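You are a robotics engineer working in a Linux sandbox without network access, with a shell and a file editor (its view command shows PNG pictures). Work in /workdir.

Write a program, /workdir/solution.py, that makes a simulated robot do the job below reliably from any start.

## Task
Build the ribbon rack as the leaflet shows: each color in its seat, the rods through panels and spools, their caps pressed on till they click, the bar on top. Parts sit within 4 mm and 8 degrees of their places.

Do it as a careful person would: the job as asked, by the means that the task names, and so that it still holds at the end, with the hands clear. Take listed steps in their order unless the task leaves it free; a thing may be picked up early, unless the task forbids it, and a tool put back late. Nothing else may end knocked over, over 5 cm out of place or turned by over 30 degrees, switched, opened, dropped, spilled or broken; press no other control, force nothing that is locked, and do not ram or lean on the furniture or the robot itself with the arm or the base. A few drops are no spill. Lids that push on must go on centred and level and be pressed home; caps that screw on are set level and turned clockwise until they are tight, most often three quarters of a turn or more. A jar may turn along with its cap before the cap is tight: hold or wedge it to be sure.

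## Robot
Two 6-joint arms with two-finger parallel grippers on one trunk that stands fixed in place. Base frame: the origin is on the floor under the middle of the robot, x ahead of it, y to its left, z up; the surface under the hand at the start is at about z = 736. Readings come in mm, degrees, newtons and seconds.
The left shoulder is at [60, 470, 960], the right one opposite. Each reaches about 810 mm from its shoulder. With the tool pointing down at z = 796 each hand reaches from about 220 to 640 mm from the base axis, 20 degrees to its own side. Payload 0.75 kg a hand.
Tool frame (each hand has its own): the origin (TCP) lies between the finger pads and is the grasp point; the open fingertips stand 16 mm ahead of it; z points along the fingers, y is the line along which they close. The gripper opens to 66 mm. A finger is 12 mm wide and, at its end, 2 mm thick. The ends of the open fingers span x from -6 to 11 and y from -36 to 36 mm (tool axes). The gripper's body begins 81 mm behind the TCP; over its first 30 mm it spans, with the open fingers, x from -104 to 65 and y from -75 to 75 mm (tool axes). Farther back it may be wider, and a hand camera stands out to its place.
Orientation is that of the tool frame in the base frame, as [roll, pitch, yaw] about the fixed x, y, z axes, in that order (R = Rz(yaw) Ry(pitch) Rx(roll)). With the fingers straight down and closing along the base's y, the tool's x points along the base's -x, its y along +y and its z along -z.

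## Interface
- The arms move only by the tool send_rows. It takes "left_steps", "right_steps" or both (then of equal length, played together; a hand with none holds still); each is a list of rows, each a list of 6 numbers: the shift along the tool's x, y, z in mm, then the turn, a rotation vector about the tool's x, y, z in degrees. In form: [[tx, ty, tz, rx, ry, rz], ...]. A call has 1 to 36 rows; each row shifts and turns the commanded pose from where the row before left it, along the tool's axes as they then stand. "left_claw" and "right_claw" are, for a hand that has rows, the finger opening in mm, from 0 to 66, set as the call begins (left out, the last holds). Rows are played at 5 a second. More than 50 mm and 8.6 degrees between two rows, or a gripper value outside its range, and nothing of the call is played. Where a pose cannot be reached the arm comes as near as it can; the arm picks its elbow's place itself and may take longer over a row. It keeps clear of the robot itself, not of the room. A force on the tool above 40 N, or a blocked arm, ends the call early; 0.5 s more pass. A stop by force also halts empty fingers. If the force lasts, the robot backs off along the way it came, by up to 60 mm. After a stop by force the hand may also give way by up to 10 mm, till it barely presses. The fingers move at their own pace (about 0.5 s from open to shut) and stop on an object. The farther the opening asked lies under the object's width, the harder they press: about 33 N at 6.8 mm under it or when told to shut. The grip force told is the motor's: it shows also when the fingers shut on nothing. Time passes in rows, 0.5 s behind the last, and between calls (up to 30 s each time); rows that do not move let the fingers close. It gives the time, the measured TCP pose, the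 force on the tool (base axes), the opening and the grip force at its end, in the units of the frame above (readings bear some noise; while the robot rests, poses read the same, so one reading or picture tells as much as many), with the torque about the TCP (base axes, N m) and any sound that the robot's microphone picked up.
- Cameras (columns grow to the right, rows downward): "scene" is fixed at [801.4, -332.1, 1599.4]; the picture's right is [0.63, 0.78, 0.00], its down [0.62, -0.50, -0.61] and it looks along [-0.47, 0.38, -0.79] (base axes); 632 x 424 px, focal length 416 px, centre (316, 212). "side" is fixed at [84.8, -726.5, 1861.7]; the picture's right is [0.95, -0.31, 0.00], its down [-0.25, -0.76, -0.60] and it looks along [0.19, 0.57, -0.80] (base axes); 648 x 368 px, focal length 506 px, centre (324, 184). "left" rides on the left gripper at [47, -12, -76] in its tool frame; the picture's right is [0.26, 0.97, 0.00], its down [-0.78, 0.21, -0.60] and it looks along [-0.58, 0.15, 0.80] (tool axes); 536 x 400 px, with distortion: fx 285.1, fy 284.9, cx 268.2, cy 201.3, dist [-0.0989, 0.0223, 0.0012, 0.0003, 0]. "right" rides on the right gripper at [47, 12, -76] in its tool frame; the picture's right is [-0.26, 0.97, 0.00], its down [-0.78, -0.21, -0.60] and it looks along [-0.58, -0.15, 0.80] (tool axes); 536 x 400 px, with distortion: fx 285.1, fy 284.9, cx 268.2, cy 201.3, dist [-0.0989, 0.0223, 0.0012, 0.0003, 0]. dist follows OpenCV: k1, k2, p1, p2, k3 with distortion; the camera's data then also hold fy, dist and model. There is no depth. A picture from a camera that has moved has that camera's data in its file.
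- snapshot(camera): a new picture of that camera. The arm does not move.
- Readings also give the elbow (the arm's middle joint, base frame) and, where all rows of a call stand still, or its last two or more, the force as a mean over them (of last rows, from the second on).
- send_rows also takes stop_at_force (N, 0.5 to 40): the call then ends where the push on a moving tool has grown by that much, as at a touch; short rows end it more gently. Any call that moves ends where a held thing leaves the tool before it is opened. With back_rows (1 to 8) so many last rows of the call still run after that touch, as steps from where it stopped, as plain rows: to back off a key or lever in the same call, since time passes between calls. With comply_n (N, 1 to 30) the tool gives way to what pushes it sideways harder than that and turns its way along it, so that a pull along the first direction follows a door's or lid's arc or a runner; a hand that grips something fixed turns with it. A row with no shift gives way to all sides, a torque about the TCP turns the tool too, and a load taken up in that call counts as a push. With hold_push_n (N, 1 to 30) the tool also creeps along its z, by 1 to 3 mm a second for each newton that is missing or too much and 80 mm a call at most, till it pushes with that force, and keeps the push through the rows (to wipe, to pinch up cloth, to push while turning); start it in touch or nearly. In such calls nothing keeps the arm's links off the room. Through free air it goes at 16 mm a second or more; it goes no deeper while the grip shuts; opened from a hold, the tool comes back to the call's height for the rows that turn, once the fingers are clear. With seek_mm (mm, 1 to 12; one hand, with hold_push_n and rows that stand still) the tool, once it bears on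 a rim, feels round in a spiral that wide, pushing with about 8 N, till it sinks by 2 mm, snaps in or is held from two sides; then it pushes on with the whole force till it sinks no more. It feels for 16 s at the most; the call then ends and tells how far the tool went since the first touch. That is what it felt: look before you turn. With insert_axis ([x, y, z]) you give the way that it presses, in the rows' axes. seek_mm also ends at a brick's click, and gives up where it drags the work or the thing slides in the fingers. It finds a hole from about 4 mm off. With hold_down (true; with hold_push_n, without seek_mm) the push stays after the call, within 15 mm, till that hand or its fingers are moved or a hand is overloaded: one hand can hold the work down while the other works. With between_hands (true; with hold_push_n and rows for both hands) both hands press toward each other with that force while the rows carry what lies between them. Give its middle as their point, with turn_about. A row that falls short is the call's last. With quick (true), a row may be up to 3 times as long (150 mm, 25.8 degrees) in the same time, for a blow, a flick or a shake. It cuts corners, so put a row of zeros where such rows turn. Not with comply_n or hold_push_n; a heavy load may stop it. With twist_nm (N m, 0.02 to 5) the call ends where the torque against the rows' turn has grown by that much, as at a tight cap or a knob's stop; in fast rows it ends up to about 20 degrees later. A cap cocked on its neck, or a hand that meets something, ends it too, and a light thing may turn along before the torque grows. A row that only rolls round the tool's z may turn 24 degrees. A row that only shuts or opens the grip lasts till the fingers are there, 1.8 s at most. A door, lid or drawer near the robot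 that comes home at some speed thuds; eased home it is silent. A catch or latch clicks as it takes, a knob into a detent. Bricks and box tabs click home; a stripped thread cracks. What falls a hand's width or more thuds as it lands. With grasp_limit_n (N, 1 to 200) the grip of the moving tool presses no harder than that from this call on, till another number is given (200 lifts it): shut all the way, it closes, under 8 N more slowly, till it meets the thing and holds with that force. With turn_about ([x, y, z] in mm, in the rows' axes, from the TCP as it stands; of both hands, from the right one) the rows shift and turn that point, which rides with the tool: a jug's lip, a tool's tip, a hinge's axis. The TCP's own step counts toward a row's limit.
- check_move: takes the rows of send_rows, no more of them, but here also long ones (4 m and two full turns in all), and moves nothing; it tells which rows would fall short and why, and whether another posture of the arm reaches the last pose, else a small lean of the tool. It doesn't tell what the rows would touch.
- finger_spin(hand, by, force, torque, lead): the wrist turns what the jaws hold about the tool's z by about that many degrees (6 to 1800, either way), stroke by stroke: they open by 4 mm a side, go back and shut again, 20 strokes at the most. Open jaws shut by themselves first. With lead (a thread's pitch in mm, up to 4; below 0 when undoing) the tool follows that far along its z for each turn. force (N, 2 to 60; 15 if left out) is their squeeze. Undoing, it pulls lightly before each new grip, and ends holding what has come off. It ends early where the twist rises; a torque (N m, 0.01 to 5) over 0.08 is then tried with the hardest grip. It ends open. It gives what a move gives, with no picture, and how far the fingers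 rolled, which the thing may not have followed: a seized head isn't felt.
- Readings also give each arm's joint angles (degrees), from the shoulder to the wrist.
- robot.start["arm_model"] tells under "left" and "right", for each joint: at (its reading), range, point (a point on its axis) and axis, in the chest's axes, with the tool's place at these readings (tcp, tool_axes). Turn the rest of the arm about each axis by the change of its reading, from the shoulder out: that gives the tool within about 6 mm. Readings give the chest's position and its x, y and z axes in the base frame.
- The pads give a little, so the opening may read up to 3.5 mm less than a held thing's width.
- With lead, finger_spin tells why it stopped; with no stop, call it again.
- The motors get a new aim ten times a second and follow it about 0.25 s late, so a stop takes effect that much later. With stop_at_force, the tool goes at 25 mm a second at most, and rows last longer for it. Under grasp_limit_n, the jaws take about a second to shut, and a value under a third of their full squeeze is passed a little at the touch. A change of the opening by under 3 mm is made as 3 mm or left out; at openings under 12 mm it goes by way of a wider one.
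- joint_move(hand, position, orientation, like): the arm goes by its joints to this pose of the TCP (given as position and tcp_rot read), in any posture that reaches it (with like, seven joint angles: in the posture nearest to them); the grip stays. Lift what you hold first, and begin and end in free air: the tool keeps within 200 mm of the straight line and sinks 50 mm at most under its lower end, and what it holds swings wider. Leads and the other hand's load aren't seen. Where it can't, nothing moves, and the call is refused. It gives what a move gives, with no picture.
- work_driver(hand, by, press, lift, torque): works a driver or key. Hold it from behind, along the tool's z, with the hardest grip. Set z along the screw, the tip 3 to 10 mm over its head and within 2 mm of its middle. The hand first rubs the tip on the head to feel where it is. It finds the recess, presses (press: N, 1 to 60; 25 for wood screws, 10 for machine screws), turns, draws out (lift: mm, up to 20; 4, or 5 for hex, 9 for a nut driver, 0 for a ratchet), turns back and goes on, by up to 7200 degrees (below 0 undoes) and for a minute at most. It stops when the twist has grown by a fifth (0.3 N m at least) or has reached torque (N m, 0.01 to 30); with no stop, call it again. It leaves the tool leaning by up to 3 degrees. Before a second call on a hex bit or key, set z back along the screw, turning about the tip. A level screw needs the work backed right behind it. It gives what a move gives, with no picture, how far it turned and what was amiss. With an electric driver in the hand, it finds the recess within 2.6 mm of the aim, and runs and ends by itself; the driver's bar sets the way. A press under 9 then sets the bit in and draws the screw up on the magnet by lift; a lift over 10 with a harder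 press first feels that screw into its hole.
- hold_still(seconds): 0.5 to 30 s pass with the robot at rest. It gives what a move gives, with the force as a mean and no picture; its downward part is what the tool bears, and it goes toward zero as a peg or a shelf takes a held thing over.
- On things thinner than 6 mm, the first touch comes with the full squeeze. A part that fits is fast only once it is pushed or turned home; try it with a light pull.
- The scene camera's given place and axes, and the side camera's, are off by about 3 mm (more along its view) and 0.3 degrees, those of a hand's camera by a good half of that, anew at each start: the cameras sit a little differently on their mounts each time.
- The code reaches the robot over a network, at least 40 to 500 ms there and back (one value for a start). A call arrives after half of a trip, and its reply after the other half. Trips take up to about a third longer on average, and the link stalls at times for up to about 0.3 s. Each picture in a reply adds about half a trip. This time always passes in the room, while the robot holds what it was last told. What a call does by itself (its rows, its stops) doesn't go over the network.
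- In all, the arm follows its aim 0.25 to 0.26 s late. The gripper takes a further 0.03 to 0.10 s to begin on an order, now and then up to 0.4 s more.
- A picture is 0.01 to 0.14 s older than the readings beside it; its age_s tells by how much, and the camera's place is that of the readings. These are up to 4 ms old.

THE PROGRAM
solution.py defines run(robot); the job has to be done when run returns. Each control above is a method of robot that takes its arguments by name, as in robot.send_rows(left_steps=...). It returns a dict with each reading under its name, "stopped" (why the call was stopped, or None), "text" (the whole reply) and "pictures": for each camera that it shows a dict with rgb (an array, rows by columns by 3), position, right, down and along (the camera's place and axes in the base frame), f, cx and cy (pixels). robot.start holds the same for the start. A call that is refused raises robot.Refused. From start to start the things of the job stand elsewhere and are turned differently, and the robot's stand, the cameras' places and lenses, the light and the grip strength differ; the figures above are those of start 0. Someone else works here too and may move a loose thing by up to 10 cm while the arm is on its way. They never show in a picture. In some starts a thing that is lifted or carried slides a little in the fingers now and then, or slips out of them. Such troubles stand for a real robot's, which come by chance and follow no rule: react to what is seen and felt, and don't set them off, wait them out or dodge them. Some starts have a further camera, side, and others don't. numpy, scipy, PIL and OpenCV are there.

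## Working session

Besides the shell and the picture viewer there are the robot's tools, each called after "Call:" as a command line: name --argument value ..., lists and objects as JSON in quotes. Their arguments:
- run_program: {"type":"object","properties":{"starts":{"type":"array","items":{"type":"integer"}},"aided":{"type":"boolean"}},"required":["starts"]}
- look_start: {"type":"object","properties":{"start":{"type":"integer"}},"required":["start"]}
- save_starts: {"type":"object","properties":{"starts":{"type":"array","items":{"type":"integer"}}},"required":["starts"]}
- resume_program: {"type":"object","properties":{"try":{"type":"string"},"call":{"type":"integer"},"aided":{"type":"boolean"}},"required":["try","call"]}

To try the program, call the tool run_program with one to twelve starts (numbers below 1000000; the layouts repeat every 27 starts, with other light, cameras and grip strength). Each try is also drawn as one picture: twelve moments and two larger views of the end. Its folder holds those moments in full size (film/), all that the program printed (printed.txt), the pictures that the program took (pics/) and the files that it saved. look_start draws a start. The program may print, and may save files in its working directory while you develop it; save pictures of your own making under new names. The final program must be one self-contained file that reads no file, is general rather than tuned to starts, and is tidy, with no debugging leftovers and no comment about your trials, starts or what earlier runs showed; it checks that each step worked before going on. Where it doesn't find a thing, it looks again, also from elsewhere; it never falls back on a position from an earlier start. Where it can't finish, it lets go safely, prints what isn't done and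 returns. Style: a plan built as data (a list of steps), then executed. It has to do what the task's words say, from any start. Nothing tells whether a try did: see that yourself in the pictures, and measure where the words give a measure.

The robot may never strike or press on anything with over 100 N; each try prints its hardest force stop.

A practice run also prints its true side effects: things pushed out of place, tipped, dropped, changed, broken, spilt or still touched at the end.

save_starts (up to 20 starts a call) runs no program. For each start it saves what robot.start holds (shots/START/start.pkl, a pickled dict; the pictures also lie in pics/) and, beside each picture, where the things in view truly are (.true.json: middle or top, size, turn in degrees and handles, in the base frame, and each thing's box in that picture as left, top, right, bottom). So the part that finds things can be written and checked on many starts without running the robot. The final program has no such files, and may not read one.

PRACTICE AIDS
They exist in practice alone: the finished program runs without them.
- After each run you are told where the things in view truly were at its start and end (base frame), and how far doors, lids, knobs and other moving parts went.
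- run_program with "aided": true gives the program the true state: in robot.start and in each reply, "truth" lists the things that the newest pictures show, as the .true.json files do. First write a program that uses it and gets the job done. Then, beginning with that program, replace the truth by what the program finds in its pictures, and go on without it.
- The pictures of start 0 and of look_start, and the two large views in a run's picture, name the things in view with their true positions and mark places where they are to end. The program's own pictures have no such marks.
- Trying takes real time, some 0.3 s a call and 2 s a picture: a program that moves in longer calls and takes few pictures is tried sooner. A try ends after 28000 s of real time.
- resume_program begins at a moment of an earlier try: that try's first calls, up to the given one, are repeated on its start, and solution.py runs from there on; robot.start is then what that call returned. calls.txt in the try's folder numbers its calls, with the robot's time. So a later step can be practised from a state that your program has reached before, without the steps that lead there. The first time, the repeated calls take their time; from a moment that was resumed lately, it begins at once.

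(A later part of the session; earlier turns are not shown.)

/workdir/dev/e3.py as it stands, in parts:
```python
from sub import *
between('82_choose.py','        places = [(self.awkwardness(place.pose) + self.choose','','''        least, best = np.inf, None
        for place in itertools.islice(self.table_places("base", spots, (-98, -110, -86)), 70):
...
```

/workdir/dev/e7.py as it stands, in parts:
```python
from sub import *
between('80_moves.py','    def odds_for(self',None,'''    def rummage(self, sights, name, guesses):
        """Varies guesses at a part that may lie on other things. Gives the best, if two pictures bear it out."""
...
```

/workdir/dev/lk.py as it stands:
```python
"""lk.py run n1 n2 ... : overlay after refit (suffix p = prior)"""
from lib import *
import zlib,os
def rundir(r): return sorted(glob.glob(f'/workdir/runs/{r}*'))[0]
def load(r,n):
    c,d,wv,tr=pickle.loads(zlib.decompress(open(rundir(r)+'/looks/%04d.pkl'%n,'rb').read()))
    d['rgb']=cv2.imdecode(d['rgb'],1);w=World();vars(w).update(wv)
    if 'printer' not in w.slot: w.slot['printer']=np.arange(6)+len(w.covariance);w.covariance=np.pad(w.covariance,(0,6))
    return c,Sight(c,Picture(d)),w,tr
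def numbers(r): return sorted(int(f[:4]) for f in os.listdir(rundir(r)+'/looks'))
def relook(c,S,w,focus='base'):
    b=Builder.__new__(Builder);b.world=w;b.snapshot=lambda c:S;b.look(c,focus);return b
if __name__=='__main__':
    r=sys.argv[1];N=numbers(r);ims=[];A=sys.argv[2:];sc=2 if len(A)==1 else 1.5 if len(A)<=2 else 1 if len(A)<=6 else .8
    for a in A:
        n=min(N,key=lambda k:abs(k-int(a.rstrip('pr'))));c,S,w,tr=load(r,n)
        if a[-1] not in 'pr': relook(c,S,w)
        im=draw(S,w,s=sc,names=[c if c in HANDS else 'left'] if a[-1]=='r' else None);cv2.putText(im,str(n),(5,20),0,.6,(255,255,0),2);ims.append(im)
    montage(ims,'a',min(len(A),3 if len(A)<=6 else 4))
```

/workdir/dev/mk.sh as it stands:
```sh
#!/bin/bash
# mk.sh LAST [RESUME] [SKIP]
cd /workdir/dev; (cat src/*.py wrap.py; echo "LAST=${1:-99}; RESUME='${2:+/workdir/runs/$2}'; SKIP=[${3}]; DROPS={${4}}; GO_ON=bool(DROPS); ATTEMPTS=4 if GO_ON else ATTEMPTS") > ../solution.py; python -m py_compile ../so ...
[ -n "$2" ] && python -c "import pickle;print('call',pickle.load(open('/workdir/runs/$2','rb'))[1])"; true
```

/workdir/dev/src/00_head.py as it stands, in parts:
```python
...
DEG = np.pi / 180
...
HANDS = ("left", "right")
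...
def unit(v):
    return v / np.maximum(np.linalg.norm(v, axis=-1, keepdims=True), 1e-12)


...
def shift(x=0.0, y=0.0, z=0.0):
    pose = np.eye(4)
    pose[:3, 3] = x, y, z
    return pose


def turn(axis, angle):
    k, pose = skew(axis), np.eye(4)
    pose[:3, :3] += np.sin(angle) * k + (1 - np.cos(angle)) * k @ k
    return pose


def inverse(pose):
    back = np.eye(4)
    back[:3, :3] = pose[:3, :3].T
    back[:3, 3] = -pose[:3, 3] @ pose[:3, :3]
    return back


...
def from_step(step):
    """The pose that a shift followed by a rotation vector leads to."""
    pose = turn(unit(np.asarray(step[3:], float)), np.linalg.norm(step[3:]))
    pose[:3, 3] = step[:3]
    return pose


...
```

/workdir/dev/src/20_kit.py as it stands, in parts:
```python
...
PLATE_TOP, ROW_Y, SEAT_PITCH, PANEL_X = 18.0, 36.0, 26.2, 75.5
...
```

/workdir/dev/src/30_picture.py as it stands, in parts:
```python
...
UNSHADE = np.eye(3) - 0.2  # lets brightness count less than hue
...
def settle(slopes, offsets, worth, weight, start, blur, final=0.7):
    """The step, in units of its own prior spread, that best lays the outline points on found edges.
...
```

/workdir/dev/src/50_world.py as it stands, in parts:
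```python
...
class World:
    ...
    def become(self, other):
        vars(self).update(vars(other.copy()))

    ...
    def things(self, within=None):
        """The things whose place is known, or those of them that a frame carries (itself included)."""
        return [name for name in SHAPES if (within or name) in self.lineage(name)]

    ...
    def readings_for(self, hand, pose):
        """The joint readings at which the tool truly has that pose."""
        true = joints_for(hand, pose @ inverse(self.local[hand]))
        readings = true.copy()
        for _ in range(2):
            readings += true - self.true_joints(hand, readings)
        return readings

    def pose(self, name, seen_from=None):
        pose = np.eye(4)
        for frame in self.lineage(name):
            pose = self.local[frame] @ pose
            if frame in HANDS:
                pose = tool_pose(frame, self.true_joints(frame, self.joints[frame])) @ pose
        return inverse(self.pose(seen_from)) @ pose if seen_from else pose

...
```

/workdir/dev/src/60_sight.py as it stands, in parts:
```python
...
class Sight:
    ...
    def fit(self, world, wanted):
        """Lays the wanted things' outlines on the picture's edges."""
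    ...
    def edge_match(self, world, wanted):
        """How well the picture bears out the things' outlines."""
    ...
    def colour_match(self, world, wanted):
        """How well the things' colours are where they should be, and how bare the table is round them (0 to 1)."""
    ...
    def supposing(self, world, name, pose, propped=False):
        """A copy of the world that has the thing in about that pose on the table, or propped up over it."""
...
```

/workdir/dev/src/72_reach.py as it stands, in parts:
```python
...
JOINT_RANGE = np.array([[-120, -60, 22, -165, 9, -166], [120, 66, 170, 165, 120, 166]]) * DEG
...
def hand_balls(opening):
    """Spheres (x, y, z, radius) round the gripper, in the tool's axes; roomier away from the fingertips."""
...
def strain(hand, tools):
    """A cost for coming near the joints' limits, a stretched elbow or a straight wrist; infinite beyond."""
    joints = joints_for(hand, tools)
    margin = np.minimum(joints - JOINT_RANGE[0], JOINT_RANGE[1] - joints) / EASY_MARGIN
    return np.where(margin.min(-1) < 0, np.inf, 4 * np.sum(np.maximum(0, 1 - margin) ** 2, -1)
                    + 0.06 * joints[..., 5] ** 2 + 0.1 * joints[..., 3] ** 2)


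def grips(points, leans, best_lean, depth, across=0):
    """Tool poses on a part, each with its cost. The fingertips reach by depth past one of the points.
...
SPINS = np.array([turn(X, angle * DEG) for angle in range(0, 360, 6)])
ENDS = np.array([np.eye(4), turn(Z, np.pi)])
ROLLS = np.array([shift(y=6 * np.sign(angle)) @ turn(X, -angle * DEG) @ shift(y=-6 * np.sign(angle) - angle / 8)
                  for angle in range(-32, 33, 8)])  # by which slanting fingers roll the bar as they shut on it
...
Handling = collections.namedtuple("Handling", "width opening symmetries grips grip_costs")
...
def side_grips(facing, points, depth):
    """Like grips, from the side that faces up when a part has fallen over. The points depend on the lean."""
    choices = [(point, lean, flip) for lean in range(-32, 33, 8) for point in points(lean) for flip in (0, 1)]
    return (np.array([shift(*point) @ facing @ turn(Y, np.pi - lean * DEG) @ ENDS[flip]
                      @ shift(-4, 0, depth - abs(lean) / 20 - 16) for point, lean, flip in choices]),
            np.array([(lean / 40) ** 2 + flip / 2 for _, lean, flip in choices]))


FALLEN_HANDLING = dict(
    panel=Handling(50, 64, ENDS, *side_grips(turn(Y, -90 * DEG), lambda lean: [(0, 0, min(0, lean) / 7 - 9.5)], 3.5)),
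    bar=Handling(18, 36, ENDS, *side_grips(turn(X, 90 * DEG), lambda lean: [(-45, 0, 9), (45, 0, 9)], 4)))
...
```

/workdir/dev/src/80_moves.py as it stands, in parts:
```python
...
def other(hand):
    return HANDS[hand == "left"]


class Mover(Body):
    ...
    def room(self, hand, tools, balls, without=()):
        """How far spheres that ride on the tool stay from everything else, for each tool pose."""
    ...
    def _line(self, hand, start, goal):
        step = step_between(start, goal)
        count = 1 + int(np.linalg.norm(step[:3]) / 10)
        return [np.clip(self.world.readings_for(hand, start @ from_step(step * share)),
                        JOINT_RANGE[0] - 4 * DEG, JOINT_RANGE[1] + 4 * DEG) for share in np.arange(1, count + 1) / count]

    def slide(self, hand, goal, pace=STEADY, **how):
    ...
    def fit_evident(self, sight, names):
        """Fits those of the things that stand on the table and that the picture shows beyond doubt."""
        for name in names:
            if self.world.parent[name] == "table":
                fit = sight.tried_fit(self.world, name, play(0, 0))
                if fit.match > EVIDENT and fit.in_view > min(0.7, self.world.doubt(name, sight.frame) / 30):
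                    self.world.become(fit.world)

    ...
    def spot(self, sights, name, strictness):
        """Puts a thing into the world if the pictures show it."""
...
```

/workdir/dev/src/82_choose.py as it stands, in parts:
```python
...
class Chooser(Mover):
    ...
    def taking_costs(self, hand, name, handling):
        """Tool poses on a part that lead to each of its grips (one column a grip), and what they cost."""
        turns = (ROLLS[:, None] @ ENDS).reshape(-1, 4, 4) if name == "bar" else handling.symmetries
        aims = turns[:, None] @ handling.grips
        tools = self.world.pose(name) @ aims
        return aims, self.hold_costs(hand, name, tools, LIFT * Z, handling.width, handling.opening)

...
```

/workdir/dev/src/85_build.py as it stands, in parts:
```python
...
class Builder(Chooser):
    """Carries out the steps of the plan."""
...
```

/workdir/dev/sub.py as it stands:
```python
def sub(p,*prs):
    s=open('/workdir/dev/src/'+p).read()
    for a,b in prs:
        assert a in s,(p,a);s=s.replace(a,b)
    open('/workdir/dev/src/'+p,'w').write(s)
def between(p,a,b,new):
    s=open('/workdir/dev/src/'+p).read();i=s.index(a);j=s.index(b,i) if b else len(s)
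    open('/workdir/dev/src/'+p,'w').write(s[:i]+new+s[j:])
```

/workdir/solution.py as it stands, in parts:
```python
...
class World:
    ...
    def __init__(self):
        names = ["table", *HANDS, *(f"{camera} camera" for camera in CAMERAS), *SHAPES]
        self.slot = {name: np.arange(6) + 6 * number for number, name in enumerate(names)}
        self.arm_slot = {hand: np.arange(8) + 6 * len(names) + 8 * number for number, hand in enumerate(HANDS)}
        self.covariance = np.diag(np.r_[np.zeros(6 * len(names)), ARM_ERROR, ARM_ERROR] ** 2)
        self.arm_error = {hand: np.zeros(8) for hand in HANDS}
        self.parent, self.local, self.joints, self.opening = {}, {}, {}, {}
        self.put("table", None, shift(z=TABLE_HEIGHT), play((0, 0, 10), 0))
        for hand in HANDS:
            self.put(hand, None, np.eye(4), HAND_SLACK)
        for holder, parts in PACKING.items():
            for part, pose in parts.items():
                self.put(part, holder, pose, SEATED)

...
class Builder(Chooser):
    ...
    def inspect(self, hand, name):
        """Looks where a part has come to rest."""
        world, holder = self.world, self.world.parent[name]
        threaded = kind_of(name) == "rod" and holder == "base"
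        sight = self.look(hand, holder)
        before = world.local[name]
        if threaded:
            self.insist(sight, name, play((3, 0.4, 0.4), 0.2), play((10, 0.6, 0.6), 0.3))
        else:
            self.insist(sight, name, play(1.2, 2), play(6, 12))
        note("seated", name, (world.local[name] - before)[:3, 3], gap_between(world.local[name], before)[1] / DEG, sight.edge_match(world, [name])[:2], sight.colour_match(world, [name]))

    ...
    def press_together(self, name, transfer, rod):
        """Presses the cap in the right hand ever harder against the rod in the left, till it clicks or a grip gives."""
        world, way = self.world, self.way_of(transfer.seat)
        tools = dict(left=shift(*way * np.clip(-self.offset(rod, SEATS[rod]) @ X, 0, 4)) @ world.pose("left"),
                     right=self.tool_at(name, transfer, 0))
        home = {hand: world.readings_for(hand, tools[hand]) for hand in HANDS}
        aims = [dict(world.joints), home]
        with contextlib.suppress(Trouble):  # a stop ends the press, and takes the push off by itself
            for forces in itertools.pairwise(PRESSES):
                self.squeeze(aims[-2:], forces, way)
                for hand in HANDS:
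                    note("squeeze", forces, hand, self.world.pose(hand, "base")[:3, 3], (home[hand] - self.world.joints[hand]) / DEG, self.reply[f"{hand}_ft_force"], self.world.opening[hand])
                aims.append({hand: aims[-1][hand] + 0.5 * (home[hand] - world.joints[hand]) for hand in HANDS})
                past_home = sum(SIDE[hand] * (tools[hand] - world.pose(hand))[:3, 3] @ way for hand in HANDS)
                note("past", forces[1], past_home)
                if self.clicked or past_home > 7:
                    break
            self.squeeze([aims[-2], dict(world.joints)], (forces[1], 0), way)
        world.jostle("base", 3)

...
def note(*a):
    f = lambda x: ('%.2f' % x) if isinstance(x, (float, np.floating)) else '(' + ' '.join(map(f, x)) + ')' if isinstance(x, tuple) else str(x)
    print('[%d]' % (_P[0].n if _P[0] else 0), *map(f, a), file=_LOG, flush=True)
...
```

View /workdir/v/a.png

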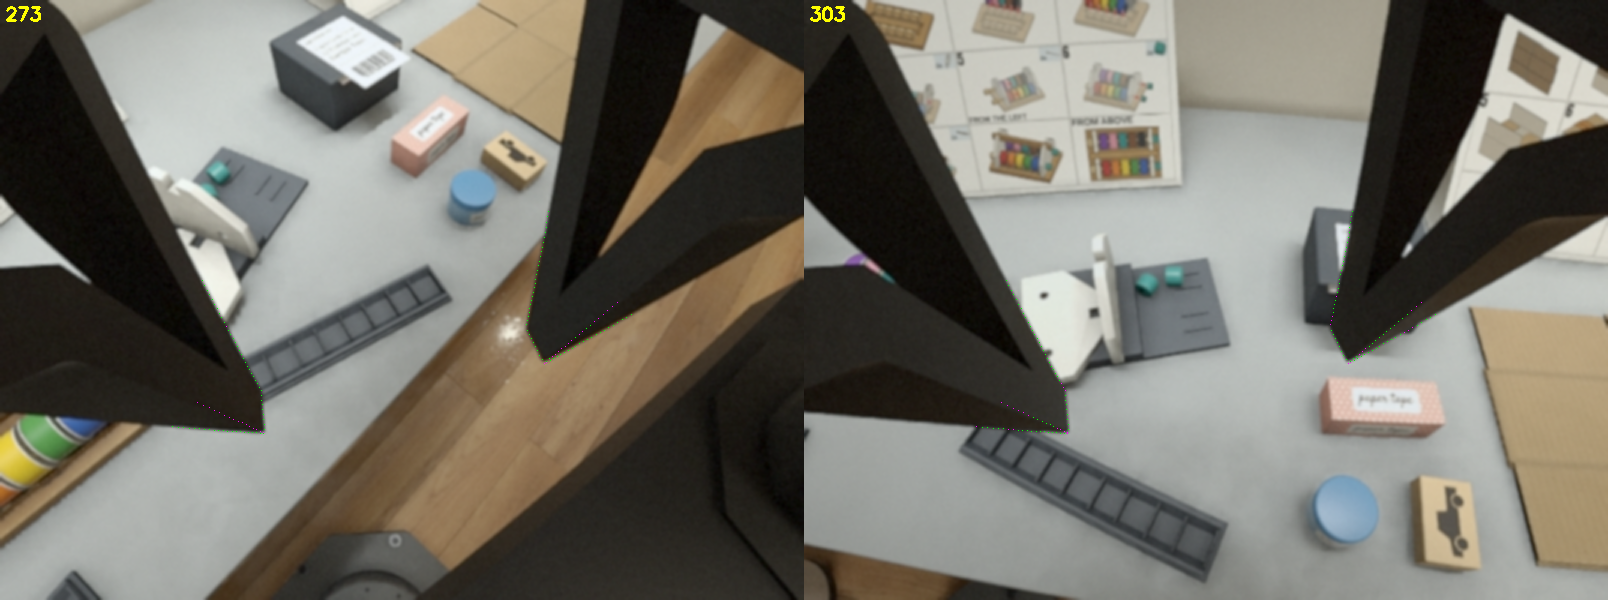

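```bash
cd /workdir/dev && export OMP_NUM_THREADS=1 OPENBLAS_NUM_THREADS=1 && cat lib.py | head -20 && cat > t_h.py <<'E'
from lk import *
import pickle
L=[load('042',n) for n in (301,302,303,304)]
ck=pickle.load(open('/workdir/runs/042_start55/ck11.pkl','rb'))
b=Builder.__new__(Builder);vars(b).update(ck[4]);b.world=L[-1][2];w=b.world
S=[l[1] for l in L]
for s in S: b.fit_evident(s,w.things())
b.spot(S,'first panel',0.78)
pickle.dump(vars(w),open('/tmp/w42.pkl','wb'))
print(w.pose('first panel'),w.pose('table')[2,3]);print(w.pose('first panel','stand'))
H=FALLEN_HANDLING['panel']
aims=(H.symmetries[:,None]@H.grips).reshape(-1,4,4);tools=w.pose('first panel')@aims
up=tools[:,2,2]<0
for h in HANDS:
    print(h,strain(h,tools[up]))
    for gap in (47,64): print(b.room(h,tools[up],hand_balls(gap),('first panel',other(h))))
E
python t_h.py
```

```text
import glob,sys,time,re
for f in sorted(glob.glob('/workdir/dev/src/*.py')): exec(compile(open(f).read(),f,'exec'))
from util import *
np.set_printoptions(precision=2,suppress=True,linewidth=200)
def T_of(p,rpy):
    T=shift(*p);T[:3,:3]=Rotation.from_euler('xyz',rpy,degrees=True).as_matrix();return T
def kit_poses(T):
    g=lambda n:[t for t in T if n in t['name']]
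    c=lambda t:np.array(t['centre'],float)
    b=g('base')[0];zt=b['centre'][2]-16
    mk=lambda xy,a:shift(xy[0],xy[1],0)@turn(Z,a)
    ang=lambda v:np.arctan2(v[1],v[0])
    out=dict(base=mk(c(b),b['yaw']*DEG))
    if g('bar'): out['bar']=mk(c(g('bar')[0]),g('bar')[0]['yaw']*DEG)
    for n,cs in (('first tray','teal yellow black red purple'),('second tray','green brown orange pink blue')):
        I=[i for i,k in enumerate(cs.split()) if g(k+' ribbon')]
        if len(I)>=2:
            C=np.array([c(g(cs.split()[i]+' ribbon')[0]) for i in I]);f=np.polyfit(np.array(I)-2,C,1);out[n]=mk(f[1],ang(f[0]))
    if len(g('panel'))==2:
        ps=g('panel');a=ps[0]['yaw']*DEG;out['stand']=mk((c(ps[0])+c(ps[1]))/2,a)@shift(-25)
search first panel 0.78 [0.16 0.15 0.13 0.12 0.11 0.11] right camera
rummage first panel 0.27809263163596126 157 [ 503.02 -210.38  807.68] [-0.11 -0.05  0.99]
[[1. 0. 0. 0.]
 [0. 1. 0. 0.]
 [0. 0. 1. 0.]
 [0. 0. 0. 1.]] 746.9682562735517
[[   0.52   -0.85    0.   -386.67]
 [   0.85    0.52    0.   -398.44]
 [   0.      0.      1.   -746.97]
 [   0.      0.      0.      1.  ]]
left [inf inf inf inf inf inf inf inf inf inf inf inf inf inf inf inf]
[-777.12 -811.88 -791.   -831.31 -804.7  -850.14 -817.96 -867.99 -777.12 -811.88 -791.   -831.31 -804.7  -850.14 -817.96 -867.99]
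[-777.12 -811.88 -791.   -831.31 -804.7  -850.14 -817.96 -867.99 -777.12 -811.88 -791.   -831.31 -804.7  -850.14 -817.96 -867.99]
right [inf inf inf inf inf inf inf inf inf inf inf inf inf inf inf inf]
[-777.12 -811.88 -791.   -831.31 -804.7  -850.14 -817.96 -867.99 -777.12 -811.88 -791.   -831.31 -804.7  -850.14 -817.96 -867.99]
[-777.12 -811.88 -791.   -831.31 -804.7  -850.14 -817.96 -867.99 -777.12 -811.88 -791.   -831.31 -804.7  -850.14 -817.96 -867.99]
```

```bash
cd /workdir/dev && export OMP_NUM_THREADS=1 OPENBLAS_NUM_THREADS=1 && python - <<'E'
import re
s=open('t_h.py').read()
s=s.replace("b.spot(S,'first panel',0.78)","""
P=inverse(w.pose('table'))@shift(507,-97,773)@turn(Z,-50*DEG)@turn(Y,90*DEG)
g=S[2].supposing(w,'first panel',P,True)
for s in S[2:]: s.fit(g,['first panel']);print(s.edge_match(g,['first panel'])[:2],s.colour_match(g,['first panel']))
w.become(g)
print([t for t in L[-1][3] if 'panel' in t['name']])
""")
open('t_h.py','w').write(s)
E
python t_h.py
```

```text
(np.float64(0.7399896977065332), 0.5933014354066986) (np.float64(0.8347141684263674), np.float32(0.85612994))
(0, 0) (0.0, 1.0)
[{'name': 'white end panel', 'centre': [526.0, -123.0, 769.0], 'size': [10.0, 132.0, 96.0], 'yaw': -55.0, 'tilt': 90, 'foot_top_z': [764.0, 774.0]}, {'name': 'white end panel', 'centre': [566.0, -166.0, 798.0], 'size': [10.0, 132.0, 96.0], 'yaw': -59.0, 'tilt': 0, 'foot_top_z': [750.0, 846.0]}]
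[[ -0.05   0.82   0.57 507.85]
 [ -0.03   0.57  -0.82 -94.11]
 [ -1.    -0.06  -0.01 772.05]
 [  0.     0.     0.     1.  ]] 746.9684944061593
[[ -0.    -0.06   1.   -42.35]
 [ -0.06   1.     0.06 -13.46]
 [ -1.    -0.06  -0.01  25.08]
 [  0.     0.     0.     1.  ]]
left [inf inf inf inf inf inf inf inf inf inf inf inf inf inf inf inf inf inf]
[-23.28 -16.48 -31.67  -8.7  -26.97   0.83 -12.85  13.1    1.72  16.03  15.72  14.82  14.53   8.21   3.99  -7.12  -8.14 -24.08]
[-23.28 -16.48 -31.67  -8.7  -26.97   0.83 -12.85  12.77   1.72  12.45  12.15  11.16  10.97   4.34   3.99  -7.12  -8.14 -24.08]
right [ inf  inf  inf  inf  inf 6.08  inf  inf  inf  inf  inf  inf  inf  inf  inf  inf  inf  inf]
[-23.28 -16.48 -31.67  -8.7  -26.97   0.83 -12.85  13.1    1.72  16.03  15.72  14.82  14.53   8.21   3.99  -7.12  -8.14 -24.08]
[-23.28 -16.48 -31.67  -8.7  -26.97   0.83 -12.85  12.77   1.72  12.45  12.15  11.16  10.97   4.34   3.99  -7.12  -8.14 -24.08]
```

```bash
cd /workdir/dev; ./mk.sh 99 034_start57/ck17.pkl "" '"bar":0.5'
```

```text
call 436
```

Call:
resume_program --try "034_start57" --call 436 --aided true

```text
start 57: the program ran to its end; ended at 1012 s after 105 calls; force stops 0; side effects: none; picture: runs/043_start57/film.png
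truly, at the start (base frame, mm): oak rack base middle [381.0, 440.0, 751.0], turned -81.0 degrees; red ribbon spool middle [256.0, 329.0, 764.0], turned -169.0 degrees; orange ribbon spool middle [327.0, 46.0, 764.0], turned 176.0 degrees; yellow ribbon spool middle [236.0, 431.0, 764.0], turned -169.0 degrees; green ribbon spool middle [334.0, 149.0, 764.0], turned 176.0 degrees; blue ribbon spool middle [320.0, -58.0, 764.0], turned 176.0 degrees; purple ribbon spool middle [266.0, 278.0, 764.0], turned -169.0 degrees; pink ribbon spool middle [323.0, -6.0, 764.0], turned 176.0 degrees; teal ribbon spool middle [226.0, 482.0, 764.0], turned -169.0 degrees; brown ribbon spool middle [330.0, 97.0, 764.0], turned 176.0 degrees; black ribbon spool middle [246.0, 380.0, 764.0], turned -169.0 degrees; white end panel middle [534.0, 63.0, 787.0], turned -107.0 degrees; white end panel middle [520.0, 15.0, 787.0], turned -107.0 degrees; wooden rod middle [489.0, 472.0, 755.0], turned -176.0 degrees; wooden rod middle [541.0, 476.0, 755.0], turned -176.0 degrees; oak tie bar middle [498.0, 232.0, 744.0], turned -85.0 degrees
truly, at the end (base frame, mm): oak rack base middle [377.0, 273.0, 751.0], turned -110.0 degrees; red ribbon spool middle [360.0, 336.0, 776.0], turned -20.0 degrees; orange ribbon spool middle [352.0, 310.0, 776.0], turned -20.0 degrees; yellow ribbon spool middle [342.0, 285.0, 776.0], turned -20.0 degrees; green ribbon spool middle [335.0, 261.0, 776.0], turned -20.0 degrees; blue ribbon spool middle [326.0, 235.0, 776.0], turned -20.0 degrees; purple ribbon spool middle [429.0, 311.0, 776.0], turned -19.0 degrees; pink ribbon spool middle [420.0, 286.0, 776.0], turned 160.0 degrees; teal ribbon spool middle [410.0, 262.0, 777.0], turned -20.0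 degrees; brown ribbon spool middle [402.0, 236.0, 776.0], turned -20.0 degrees; black ribbon spool middle [394.0, 212.0, 776.0], turned -20.0 degrees; white end panel middle [351.0, 202.0, 787.0], turned -110.0 degrees; white end panel middle [402.0, 345.0, 787.0], turned 70.0 degrees; wooden rod middle [344.0, 289.0, 775.0], turned 161.0 degrees; wooden rod middle [412.0, 265.0, 775.0], turned 161.0 degrees; oak tie bar middle [376.0, 273.0, 824.0], turned 71.0 degrees
Trouble with the bar: dropped for a test
```

```bash
cd /workdir/runs/043_start57 && grep -E "STEP|DROP|TROUBLE|search|rummage|hold |meeting|choice|seated|CAUGHT|END" log.txt | cut -c1-170 | head -30; cd /workdir/dev;  ./mk.sh 99 034_start52/ck17.pkl "" '"bar":0.35'
```

```text
[436] STEP 17 set_in ['bar'] real 1182 t 800.30
[436] choice 0.27 left base [ 0.   0.  79.6] lean 0.00
[447] DROP bar [433.32 251.23 861.23]
[449] TROUBLE dropped for a test
[461] search bar 1 [0.62 0.61 0.6  0.58 0.58 0.55] left camera
[461] hold 1.73 (0 9 16)
[471] meeting 4.22 27.24 [270.  45.  45.] [ 0.74  0.   -0.67] [-87.95   0.    22.2 ]
[485] choice 7.34 right table [404.  36.   0.] lean 48.11
[498] seated bar [-0.2  -0.01 -0.18] 0.35 (0.93 1.00) (0.55 1.00)
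[498] choice 0.43 left base [ 0.   0.  79.6] lean 8.00
[524] CAUGHT bar 6.36 [-1.83  0.34  6.36] [-0.75  0.17  0.  ]
[528] CAUGHT bar 5.67 [ 3.76 -0.47  5.67] [ 0.15 -0.1   0.  ]
[539] seated bar [0.31 0.66 0.08] 2.84 (0.86 0.75) (0.61 1.00)
[541] END real 1532
call 483
```

Call:
resume_program --try "034_start52" --call 483 --aided true

```text
start 52: the program ran to its end; ended at 1072 s after 44 calls; force stops 0; side effects: none; picture: runs/044_start52/film.png
truly, at the start (base frame, mm): oak rack base middle [440.0, 20.0, 755.0], turned -99.0 degrees; red ribbon spool middle [358.0, 224.0, 768.0], turned -175.0 degrees; orange ribbon spool middle [322.0, -252.0, 768.0], turned 179.0 degrees; yellow ribbon spool middle [350.0, 328.0, 768.0], turned -175.0 degrees; green ribbon spool middle [323.0, -148.0, 768.0], turned 179.0 degrees; blue ribbon spool middle [321.0, -356.0, 768.0], turned 179.0 degrees; purple ribbon spool middle [363.0, 172.0, 768.0], turned -175.0 degrees; pink ribbon spool middle [321.0, -304.0, 768.0], turned 179.0 degrees; teal ribbon spool middle [346.0, 380.0, 768.0], turned -175.0 degrees; brown ribbon spool middle [323.0, -200.0, 768.0], turned 179.0 degrees; black ribbon spool middle [354.0, 276.0, 768.0], turned -175.0 degrees; white end panel middle [455.0, -152.0, 791.0], turned -80.0 degrees; white end panel middle [464.0, -202.0, 791.0], turned -80.0 degrees; wooden rod middle [492.0, 299.0, 759.0], turned -166.0 degrees; wooden rod middle [543.0, 312.0, 759.0], turned -166.0 degrees; oak tie bar middle [612.0, -73.0, 748.0], turned 102.0 degrees
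truly, at the end (base frame, mm): oak rack base middle [440.0, 20.0, 755.0], turned -99.0 degrees; red ribbon spool middle [413.0, 77.0, 780.0], turned -9.0 degrees; orange ribbon spool middle [408.0, 52.0, 781.0], turned -9.0 degrees; yellow ribbon spool middle [405.0, 26.0, 780.0], turned -9.0 degrees; green ribbon spool middle [401.0, 0.0, 780.0], turned -9.0 degrees; blue ribbon spool middle [396.0, -26.0, 781.0], turned -9.0 degrees; purple ribbon spool middle [484.0, 67.0, 781.0], turned -9.0 degrees; pink ribbon spool middle [480.0, 41.0, 781.0], turned -9.0 degrees; teal ribbon spool middle [475.0, 14.0, 781.0], turned -9.0 degrees; brown ribbon spool middle [472.0, -12.0, 781.0], turned -9.0 degrees; black ribbon spool middle [467.0, -37.0, 781.0], turned -9.0 degrees; white end panel middle [452.0, 94.0, 791.0], turned -99.0 degrees; white end panel middle [429.0, -55.0, 791.0], turned -99.0 degrees; oak tie bar middle [602.0, -29.0, 745.0], turned 87.0 degrees; teal rod cap middle [463.0, -76.0, 780.0], turned 171.0 degrees; teal rod cap middle [391.0, -65.0, 780.0], turned 171.0 degrees
Trouble with the bar: dropped for a test
Trouble with the bar: the bar is out of reach
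Trouble with the bar: the bar is out of reach
Trouble with the bar: the bar is out of reach
FAILED the bar is not in its place after 4 attempts
```

```bash
cd /workdir/dev && grep -E "STEP|DROP|TROUBLE|search|rummage|hold |meeting|choice|seated|CAUGHT|END" ../runs/044_start52/log.txt | cut -c1-170 | head -8; PYTHONPATH=. python - <<'E'
from sub import *
between('72_reach.py','def side_grips','def has_fallen','''def side_grips(facing, choices, depth):
    """Like grips, for (point, lean) choices, from the side that faces up when a part has fallen over."""
    choices = list(itertools.product(choices, (0, 1)))
    return (np.array([shift(*point) @ facing @ turn(Y, np.pi - lean * DEG) @ ENDS[flip]
                      @ shift(-4, 0, depth - abs(lean) / 20 - 16) for (point, lean), flip in choices]),
            np.array([(lean / 40) ** 2 + flip / 2 for (_, lean), flip in choices]))


FALLEN_HANDLING = dict(
    panel=Handling(50, 64, ENDS, *side_grips(
        turn(Y, -90 * DEG), [((0, 0, min(0, lean) / 7 - 9.5), lean) for lean in range(-32, 33, 8)], 3.5)),
    bar=Handling(18, 36, ENDS, *side_grips(
        turn(X, 90 * DEG), itertools.product([(-50, 0, 9), (50, 0, 9)], range(-56, 57, 8)), 4)))


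''')
E
./mk.sh 99 034_start52/ck17.pkl "" '"bar":0.35'
```

```text
[483] STEP 17 set_in ['bar'] real 1448 t 970.80
[483] choice 2.14 right base [ 0.   0.  79.6] lean 16.00
[493] DROP bar [572.15 -31.85 823.56]
[495] TROUBLE dropped for a test
[507] search bar 1 [0.74 0.7  0.66 0.65 0.61 0.55] scene camera
[507] hold inf (0 0 0)
[507] TROUBLE the bar is out of reach
[513] hold inf (0 0 0)
call 483
```

Call:
resume_program --try "034_start52" --call 483 --aided true

```text
start 52: the program ran to its end; ended at 1136 s after 75 calls; force stops 0; side effects: none; picture: runs/045_start52/film.png
truly, at the start (base frame, mm): oak rack base middle [440.0, 20.0, 755.0], turned -99.0 degrees; red ribbon spool middle [358.0, 224.0, 768.0], turned -175.0 degrees; orange ribbon spool middle [322.0, -252.0, 768.0], turned 179.0 degrees; yellow ribbon spool middle [350.0, 328.0, 768.0], turned -175.0 degrees; green ribbon spool middle [323.0, -148.0, 768.0], turned 179.0 degrees; blue ribbon spool middle [321.0, -356.0, 768.0], turned 179.0 degrees; purple ribbon spool middle [363.0, 172.0, 768.0], turned -175.0 degrees; pink ribbon spool middle [321.0, -304.0, 768.0], turned 179.0 degrees; teal ribbon spool middle [346.0, 380.0, 768.0], turned -175.0 degrees; brown ribbon spool middle [323.0, -200.0, 768.0], turned 179.0 degrees; black ribbon spool middle [354.0, 276.0, 768.0], turned -175.0 degrees; white end panel middle [455.0, -152.0, 791.0], turned -80.0 degrees; white end panel middle [464.0, -202.0, 791.0], turned -80.0 degrees; wooden rod middle [492.0, 299.0, 759.0], turned -166.0 degrees; wooden rod middle [543.0, 312.0, 759.0], turned -166.0 degrees; oak tie bar middle [612.0, -73.0, 748.0], turned 102.0 degrees
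truly, at the end (base frame, mm): oak rack base middle [440.0, 20.0, 755.0], turned -99.0 degrees; red ribbon spool middle [413.0, 77.0, 780.0], turned -9.0 degrees; orange ribbon spool middle [408.0, 52.0, 781.0], turned -9.0 degrees; yellow ribbon spool middle [405.0, 26.0, 780.0], turned -9.0 degrees; green ribbon spool middle [401.0, 0.0, 780.0], turned -9.0 degrees; blue ribbon spool middle [396.0, -26.0, 781.0], turned -9.0 degrees; purple ribbon spool middle [484.0, 67.0, 781.0], turned -9.0 degrees; pink ribbon spool middle [480.0, 41.0, 781.0], turned -9.0 degrees; teal ribbon spool middle [475.0, 14.0, 781.0], turned -9.0 degrees; brown ribbon spool middle [472.0, -12.0, 781.0], turned -9.0 degrees; black ribbon spool middle [467.0, -37.0, 781.0], turned -9.0 degrees; white end panel middle [451.0, 94.0, 791.0], turned -99.0 degrees; white end panel middle [428.0, -55.0, 791.0], turned -99.0 degrees; oak tie bar middle [439.0, 19.0, 828.0], turned 81.0 degrees; teal rod cap middle [462.0, -76.0, 780.0], turned 171.0 degrees; teal rod cap middle [391.0, -65.0, 780.0], turned 171.0 degrees
Trouble with the bar: dropped for a test
```

```bash
cd /workdir/dev && cp -r src src_bak11 && cat > final.sh <<'E'
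#!/bin/bash
cd /workdir/dev; python - <<'P'
import glob,re
s=''.join(open(f).read() for f in sorted(glob.glob('src/*.py')))
s=s.replace('''                for hand in HANDS:
                    note("squeeze"''','''                    note("squeeze"''').replace("        before = world.local[name]\n","")
s=re.sub(r'(?m)^ *note\(.*\n','',s)
open('/workdir/dev/final_build.py','w').write(s.rstrip('\n')+'\n')
P
python -m py_compile final_build.py; awk 'length>120{print FILENAME": "FNR": "length": "$0}' final_build.py; grep -n "note(" final_build.py; python -m pyflakes final_build.py 2>&1 | head; wc final_build.py
[ "$1" = go ] && cp final_build.py ../solution.py; true
E
chmod +x final.sh; ./final.sh; ./mk.sh 99 034_start56/ck10.pkl "" '"blue spool":0.3,"second rod":0.3,"second cap":0.3'
```

```text
final_build.py: 433: 121:         cosines = [np.sum(unit(change @ lens) * unit(self.contrast @ lens)[:, None], 2) for lens in (np.eye(3), UNSHADE)]
final_build.py: 479: 122:     results = [settle(slopes, offsets, worth, weight, modes @ start, 2.0) for start in (tries[0], tries[3], 0 * tries[0])]
final_build.py: 1130: 123:     spool=Handling(45, 64, (SPINS[:, None] @ ENDS).reshape(-1, 4, 4), *grips([(0, 0, 0, 0)], range(-54, 51, 8), -10, 8.5)),
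final_build.py: 1135: 122:     base=Handling(40.6, 54, ENDS, *grips([(0, y, PLATE_TOP + 7.3, 0) for y in (-ROW_Y, ROW_Y)], range(-6, 7, 6), 0, 4.5)),
final_build.py: 1307: 121:                         JOINT_RANGE[0] - 4 * DEG, JOINT_RANGE[1] + 4 * DEG) for share in np.arange(1, count + 1) / count]
python3.13: No module named pyflakes
  2050  12778 109026 final_build.py
call 251
```

```bash
cd /workdir/dev && PYTHONPATH=. python - <<'E'
from sub import *
sub('30_picture.py',
("""        cosines = [np.sum(unit(change @ lens) * unit(self.contrast @ lens)[:, None], 2) for lens in (np.eye(3), UNSHADE)]
""","""        cosines = [np.sum(unit(change @ mix) * unit(self.contrast @ mix)[:, None], 2) for mix in (np.eye(3), UNSHADE)]
"""),
("""    results = [settle(slopes, offsets, worth, weight, modes @ start, 2.0) for start in (tries[0], tries[3], 0 * tries[0])]
""","""    starts = (tries[0], tries[3], np.zeros(len(spreads)))
    results = [settle(slopes, offsets, worth, weight, modes @ start, 2.0) for start in starts]
"""))
sub('72_reach.py',
("""    spool=Handling(45, 64, (SPINS[:, None] @ ENDS).reshape(-1, 4, 4), *grips([(0, 0, 0, 0)], range(-54, 51, 8), -10, 8.5)),
""","""    spool=Handling(45, 64, np.vstack(SPINS[:, None] @ ENDS), *grips([(0, 0, 0, 0)], range(-54, 51, 8), -10, 8.5)),
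"""),
("""for y in (-ROW_Y, ROW_Y)], range(-6, 7, 6), 0, 4.5)),
""","""for y in (-ROW_Y, ROW_Y)],
                                         range(-6, 7, 6), 0, 4.5)),
"""))
sub('80_moves.py',
("""        return [np.clip(self.world.readings_for(hand, start @ from_step(step * share)),
                        JOINT_RANGE[0] - 4 * DEG, JOINT_RANGE[1] + 4 * DEG) for share in np.arange(1, count + 1) / count]
""","""        low, high = JOINT_RANGE[0] - 4 * DEG, JOINT_RANGE[1] + 4 * DEG
        return [np.clip(self.world.readings_for(hand, start @ from_step(step * share)), low, high)
                for share in np.arange(1, count + 1) / count]
"""))
sub('82_choose.py',("(ROLLS[:, None] @ ENDS).reshape(-1, 4, 4)","np.vstack(ROLLS[:, None] @ ENDS)"))
E
./final.sh; ./mk.sh 99 034_start56/ck10.pkl "" '"blue spool":0.3,"second rod":0.3,"second cap":0.3'
```

```text
python3.13: No module named pyflakes
  2053  12780 109098 final_build.py
call 251
```

Call:
resume_program --try "034_start56" --call 251 --aided true

```text
start 56: the program ran to its end; ended at 1241 s after 430 calls; force stops 0; side effects: none; picture: runs/046_start56/film.png
truly, at the start (base frame, mm): oak rack base middle [459.0, 80.0, 746.0], turned -85.0 degrees; red ribbon spool middle [295.0, 200.0, 759.0], turned -170.0 degrees; orange ribbon spool middle [330.0, -147.0, 759.0], turned 172.0 degrees; yellow ribbon spool middle [276.0, 303.0, 759.0], turned -170.0 degrees; green ribbon spool middle [344.0, -44.0, 759.0], turned 172.0 degrees; blue ribbon spool middle [316.0, -250.0, 759.0], turned 172.0 degrees; purple ribbon spool middle [304.0, 149.0, 759.0], turned -170.0 degrees; pink ribbon spool middle [323.0, -199.0, 759.0], turned 172.0 degrees; teal ribbon spool middle [267.0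, 354.0, 759.0], turned -170.0 degrees; brown ribbon spool middle [337.0, -95.0, 759.0], turned 172.0 degrees; black ribbon spool middle [285.0, 252.0, 759.0], turned -170.0 degrees; white end panel middle [478.0, -84.0, 782.0], turned -92.0 degrees; white end panel middle [476.0, -134.0, 782.0], turned -92.0 degrees; wooden rod middle [447.0, 352.0, 750.0], turned -170.0 degrees; wooden rod middle [498.0, 361.0, 750.0], turned -170.0 degrees; oak tie bar middle [585.0, 33.0, 739.0], turned -102.0 degrees
truly, at the end (base frame, mm): oak rack base middle [460.0, 80.0, 746.0], turned -85.0 degrees; red ribbon spool middle [419.0, 129.0, 771.0], turned -175.0 degrees; orange ribbon spool middle [421.0, 103.0, 772.0], turned -175.0 degrees; yellow ribbon spool middle [425.0, 77.0, 771.0], turned 5.0 degrees; green ribbon spool middle [426.0, 52.0, 772.0], turned -175.0 degrees; blue ribbon spool middle [428.0, 25.0, 771.0], turned -175.0 degrees; purple ribbon spool middle [492.0, 135.0, 771.0], turned 5.0 degrees; pink ribbon spool middle [495.0, 110.0, 771.0], turned 5.0 degrees; teal ribbon spool middle [495.0, 83.0, 771.0], turned -175.0 degrees; brown ribbon spool middle [497.0, 57.0, 771.0], turned -175.0 degrees; black ribbon spool middle [501.0, 31.0, 771.0], turned 14.0 degrees; white end panel middle [454.0, 155.0, 783.0], turned -85.0 degrees; white end panel middle [375.0, -72.0, 751.0], turned 172.0 degrees; wooden rod middle [443.0, 320.0, 758.0], turned -175.0 degrees; wooden rod middle [496.0, 87.0, 769.0], turned 178.0 degrees; oak tie bar middle [460.0, 82.0, 792.0], turned -85.0 degrees
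Trouble with the blue spool: dropped for a test
Trouble with the second panel: the second panel has slid in the fingers
Trouble with the second panel: the second panel has slid in the fingers
Trouble with the second panel: something is in the right hand's way
Trouble with the second panel: something is in the right hand's way
FAILED the second panel is not in its place after 4 attempts
Trouble with the second rod: dropped for a test
Trouble with the second rod: the second rod is out of reach
Trouble with the second rod: the second rod is out of reach
Trouble with the second rod: the second rod is out of reach
FAILED the second rod is not in its place after 4 attempts
Trouble with the second cap: the second rod is out of reach
Trouble with the second cap: the second rod is out of reach
Trouble with the second cap: the second rod is out of reach
Trouble with the second cap: the second rod is out of reach
FAILED the second cap is not in its place after 4 attempts
```

```bash
cd /workdir/runs/046_start56 && grep -E "STEP|DROP|TROUBLE|search|rummage|hold |meeting|choice|seated|CAUGHT|END|stage|in hand" log.txt | cut -c1-170 | head -60
```

```text
[251] STEP 10 set_in ['blue spool'] real 485 t 476.10
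[251] choice 0.92 right base [ 52.4 -36.   41.4] lean 10.00
[261] in hand [ 0.57  0.03 -0.07 -0.    0.16 -0.21]
[262] DROP blue spool [ 344.97 -217.51  883.33]
[264] TROUBLE dropped for a test
[276] search blue spool 1 [0.61 0.56 0.56 0.46 0.46 0.43] right camera
[276] choice 1.19 right base [ 52.4 -36.   41.4] lean 10.00
[285] in hand [-0.02  0.04 -0.41 -0.   -0.   -0.04]
[294]  stage -0.50 [ 0.   -0.05  0.32] [-0.06  0.15 -0.26]
[298] seated blue spool [0.   0.07 0.38] 0.27 (0.88 0.92) (0.91 1.00)
[298] STEP 11 set_in ['first panel'] real 600 t 572.10
[298] choice 5.38 right base [75.5  0.  18.6] lean 24.00
[307] in hand [-0.01  0.62  0.19 -0.52  0.   -0.06]
[321]  stage 9 [-1.3   1.14 13.74] [ 0.3   0.36 -0.01]
[321] CAUGHT first panel 13.74 [-1.4   1.22 13.74] [-0.7   0.61  0.  ]
[331]  stage 9 [-0.05 -0.98 10.09] [0.16 0.41 0.21]
[334]  stage -0.50 [ 0.03 -0.18  0.54] [0.12 0.17 0.09]
[338] seated first panel [ 0.23  0.13 -0.12] 0.29 (0.87 0.89) (0.76 0.99)
[338] choice 1.56 left base [-75.5   0.   18.6] lean 32.00
[347] in hand [-0.51  0.36 -0.23 -0.55  0.46  0.08]
[360]  stage 9 [0.57 0.31 9.5 ] [-0.09 -0.3   0.15]
[363]  stage -0.50 [0.17 0.01 0.69] [ 0.13 -0.28 -0.03]
[367] seated first panel [-0.01  0.4   0.05] 0.17 (0.68 0.73) (0.63 0.98)
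[367] STEP 12 set_in ['second panel'] real 815 t 691.90
[367] choice 1.24 right base [75.5  0.  18.6] lean 24.00
[377] in hand [-0.61  0.71  0.43  0.51  0.82  0.13]
[389]  stage 9 [-1.47  1.1  13.78] [0.22 0.03 0.14]
[389] CAUGHT second panel 13.78 [-1.48  1.15 13.78] [-0.74  0.58  0.  ]
[402]  stage 9 [-2.64  1.   13.67] [0.55 0.25 0.38]
[402] CAUGHT second panel 13.67 [-2.71  1.15 13.68] [-1.34  1.03  0.  ]
[410]  stage 9 [ 0.68  0.31 13.63] [ 0.38 -0.06  0.13]
[410] CAUGHT second panel 13.63 [ 0.7   0.41 13.63] [-0.72  1.03  0.  ]
[419]  stage 9 [-1.43 -0.75 13.6 ] [0.34 0.41 0.33]
[419] CAUGHT second panel 13.60 [-1.53 -0.66 13.6 ] [-1.33  0.49  0.  ]
[430]  stage 9 [ 0.77  0.64 13.55] [0.29 0.03 0.07]
[430] CAUGHT second panel 13.55 [ 0.76  0.72 13.55] [-0.68  0.76  0.  ]
[438]  stage 9 [-1.35  0.38 13.45] [0.2  0.51 0.33]
[438] CAUGHT second panel 13.45 [-1.49  0.44 13.45] [-1.29  0.82  0.  ]
[447]  stage 9 [-0.78 -0.45  9.95] [0.27 0.23 0.17]
[451] TROUBLE the second panel has slid in the fingers
[454] choice 0.51 right base [75.5  0.  18.6] lean 0.00
[459] TROUBLE the second panel has slid in the fingers
[462] choice 4.21 right stand [50.   0.  18.4] lean 0.00
[473] TROUBLE something is in the right hand's way
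[476] choice 4.34 right stand [50.   0.  18.4] lean 0.00
[487] TROUBLE something is in the right hand's way
[490] STEP 13 set_in ['first rod'] real 1164 t 881.20
[490] choice 1.54 left base [-80.5  36.   41.4] lean 34.00
[500] in hand [ 0.3   0.21 -0.56 -0.   -0.18  0.31]
[507]  stage 155 [-155.33    0.63   -0.1 ] [ 0.18  0.06 -0.09]
[509]  stage 110 [-111.08   -0.91   -0.8 ] [-0.15  0.08  0.07]
[511]  stage 65 [-65.75   0.48  -0.16] [-0.2   0.06 -0.05]
[513]  stage 28 [-29.01  -1.03  -0.57] [-0.21 -0.07 -0.01]
[515]  stage 8 [-7.7   0.73  0.97] [ 0.12 -0.13 -0.04]
[517]  stage -0.50 [-0.06  0.59 -0.68] [ 0.13  0.02 -0.28]
[521] seated first rod [-0.34  0.12 -0.05] 0.00 (0.97 0.46) (0.94 1.00)
[521] STEP 14 set_in ['second rod'] real 1256 t 935.10
[521] choice 1.72 left base [-80.5 -36.   41.4] lean 34.00
[529] in hand [ 0.17  0.17  0.46  0.    0.28 -0.45]
[530] DROP second rod [434.08 400.13 804.46]
```

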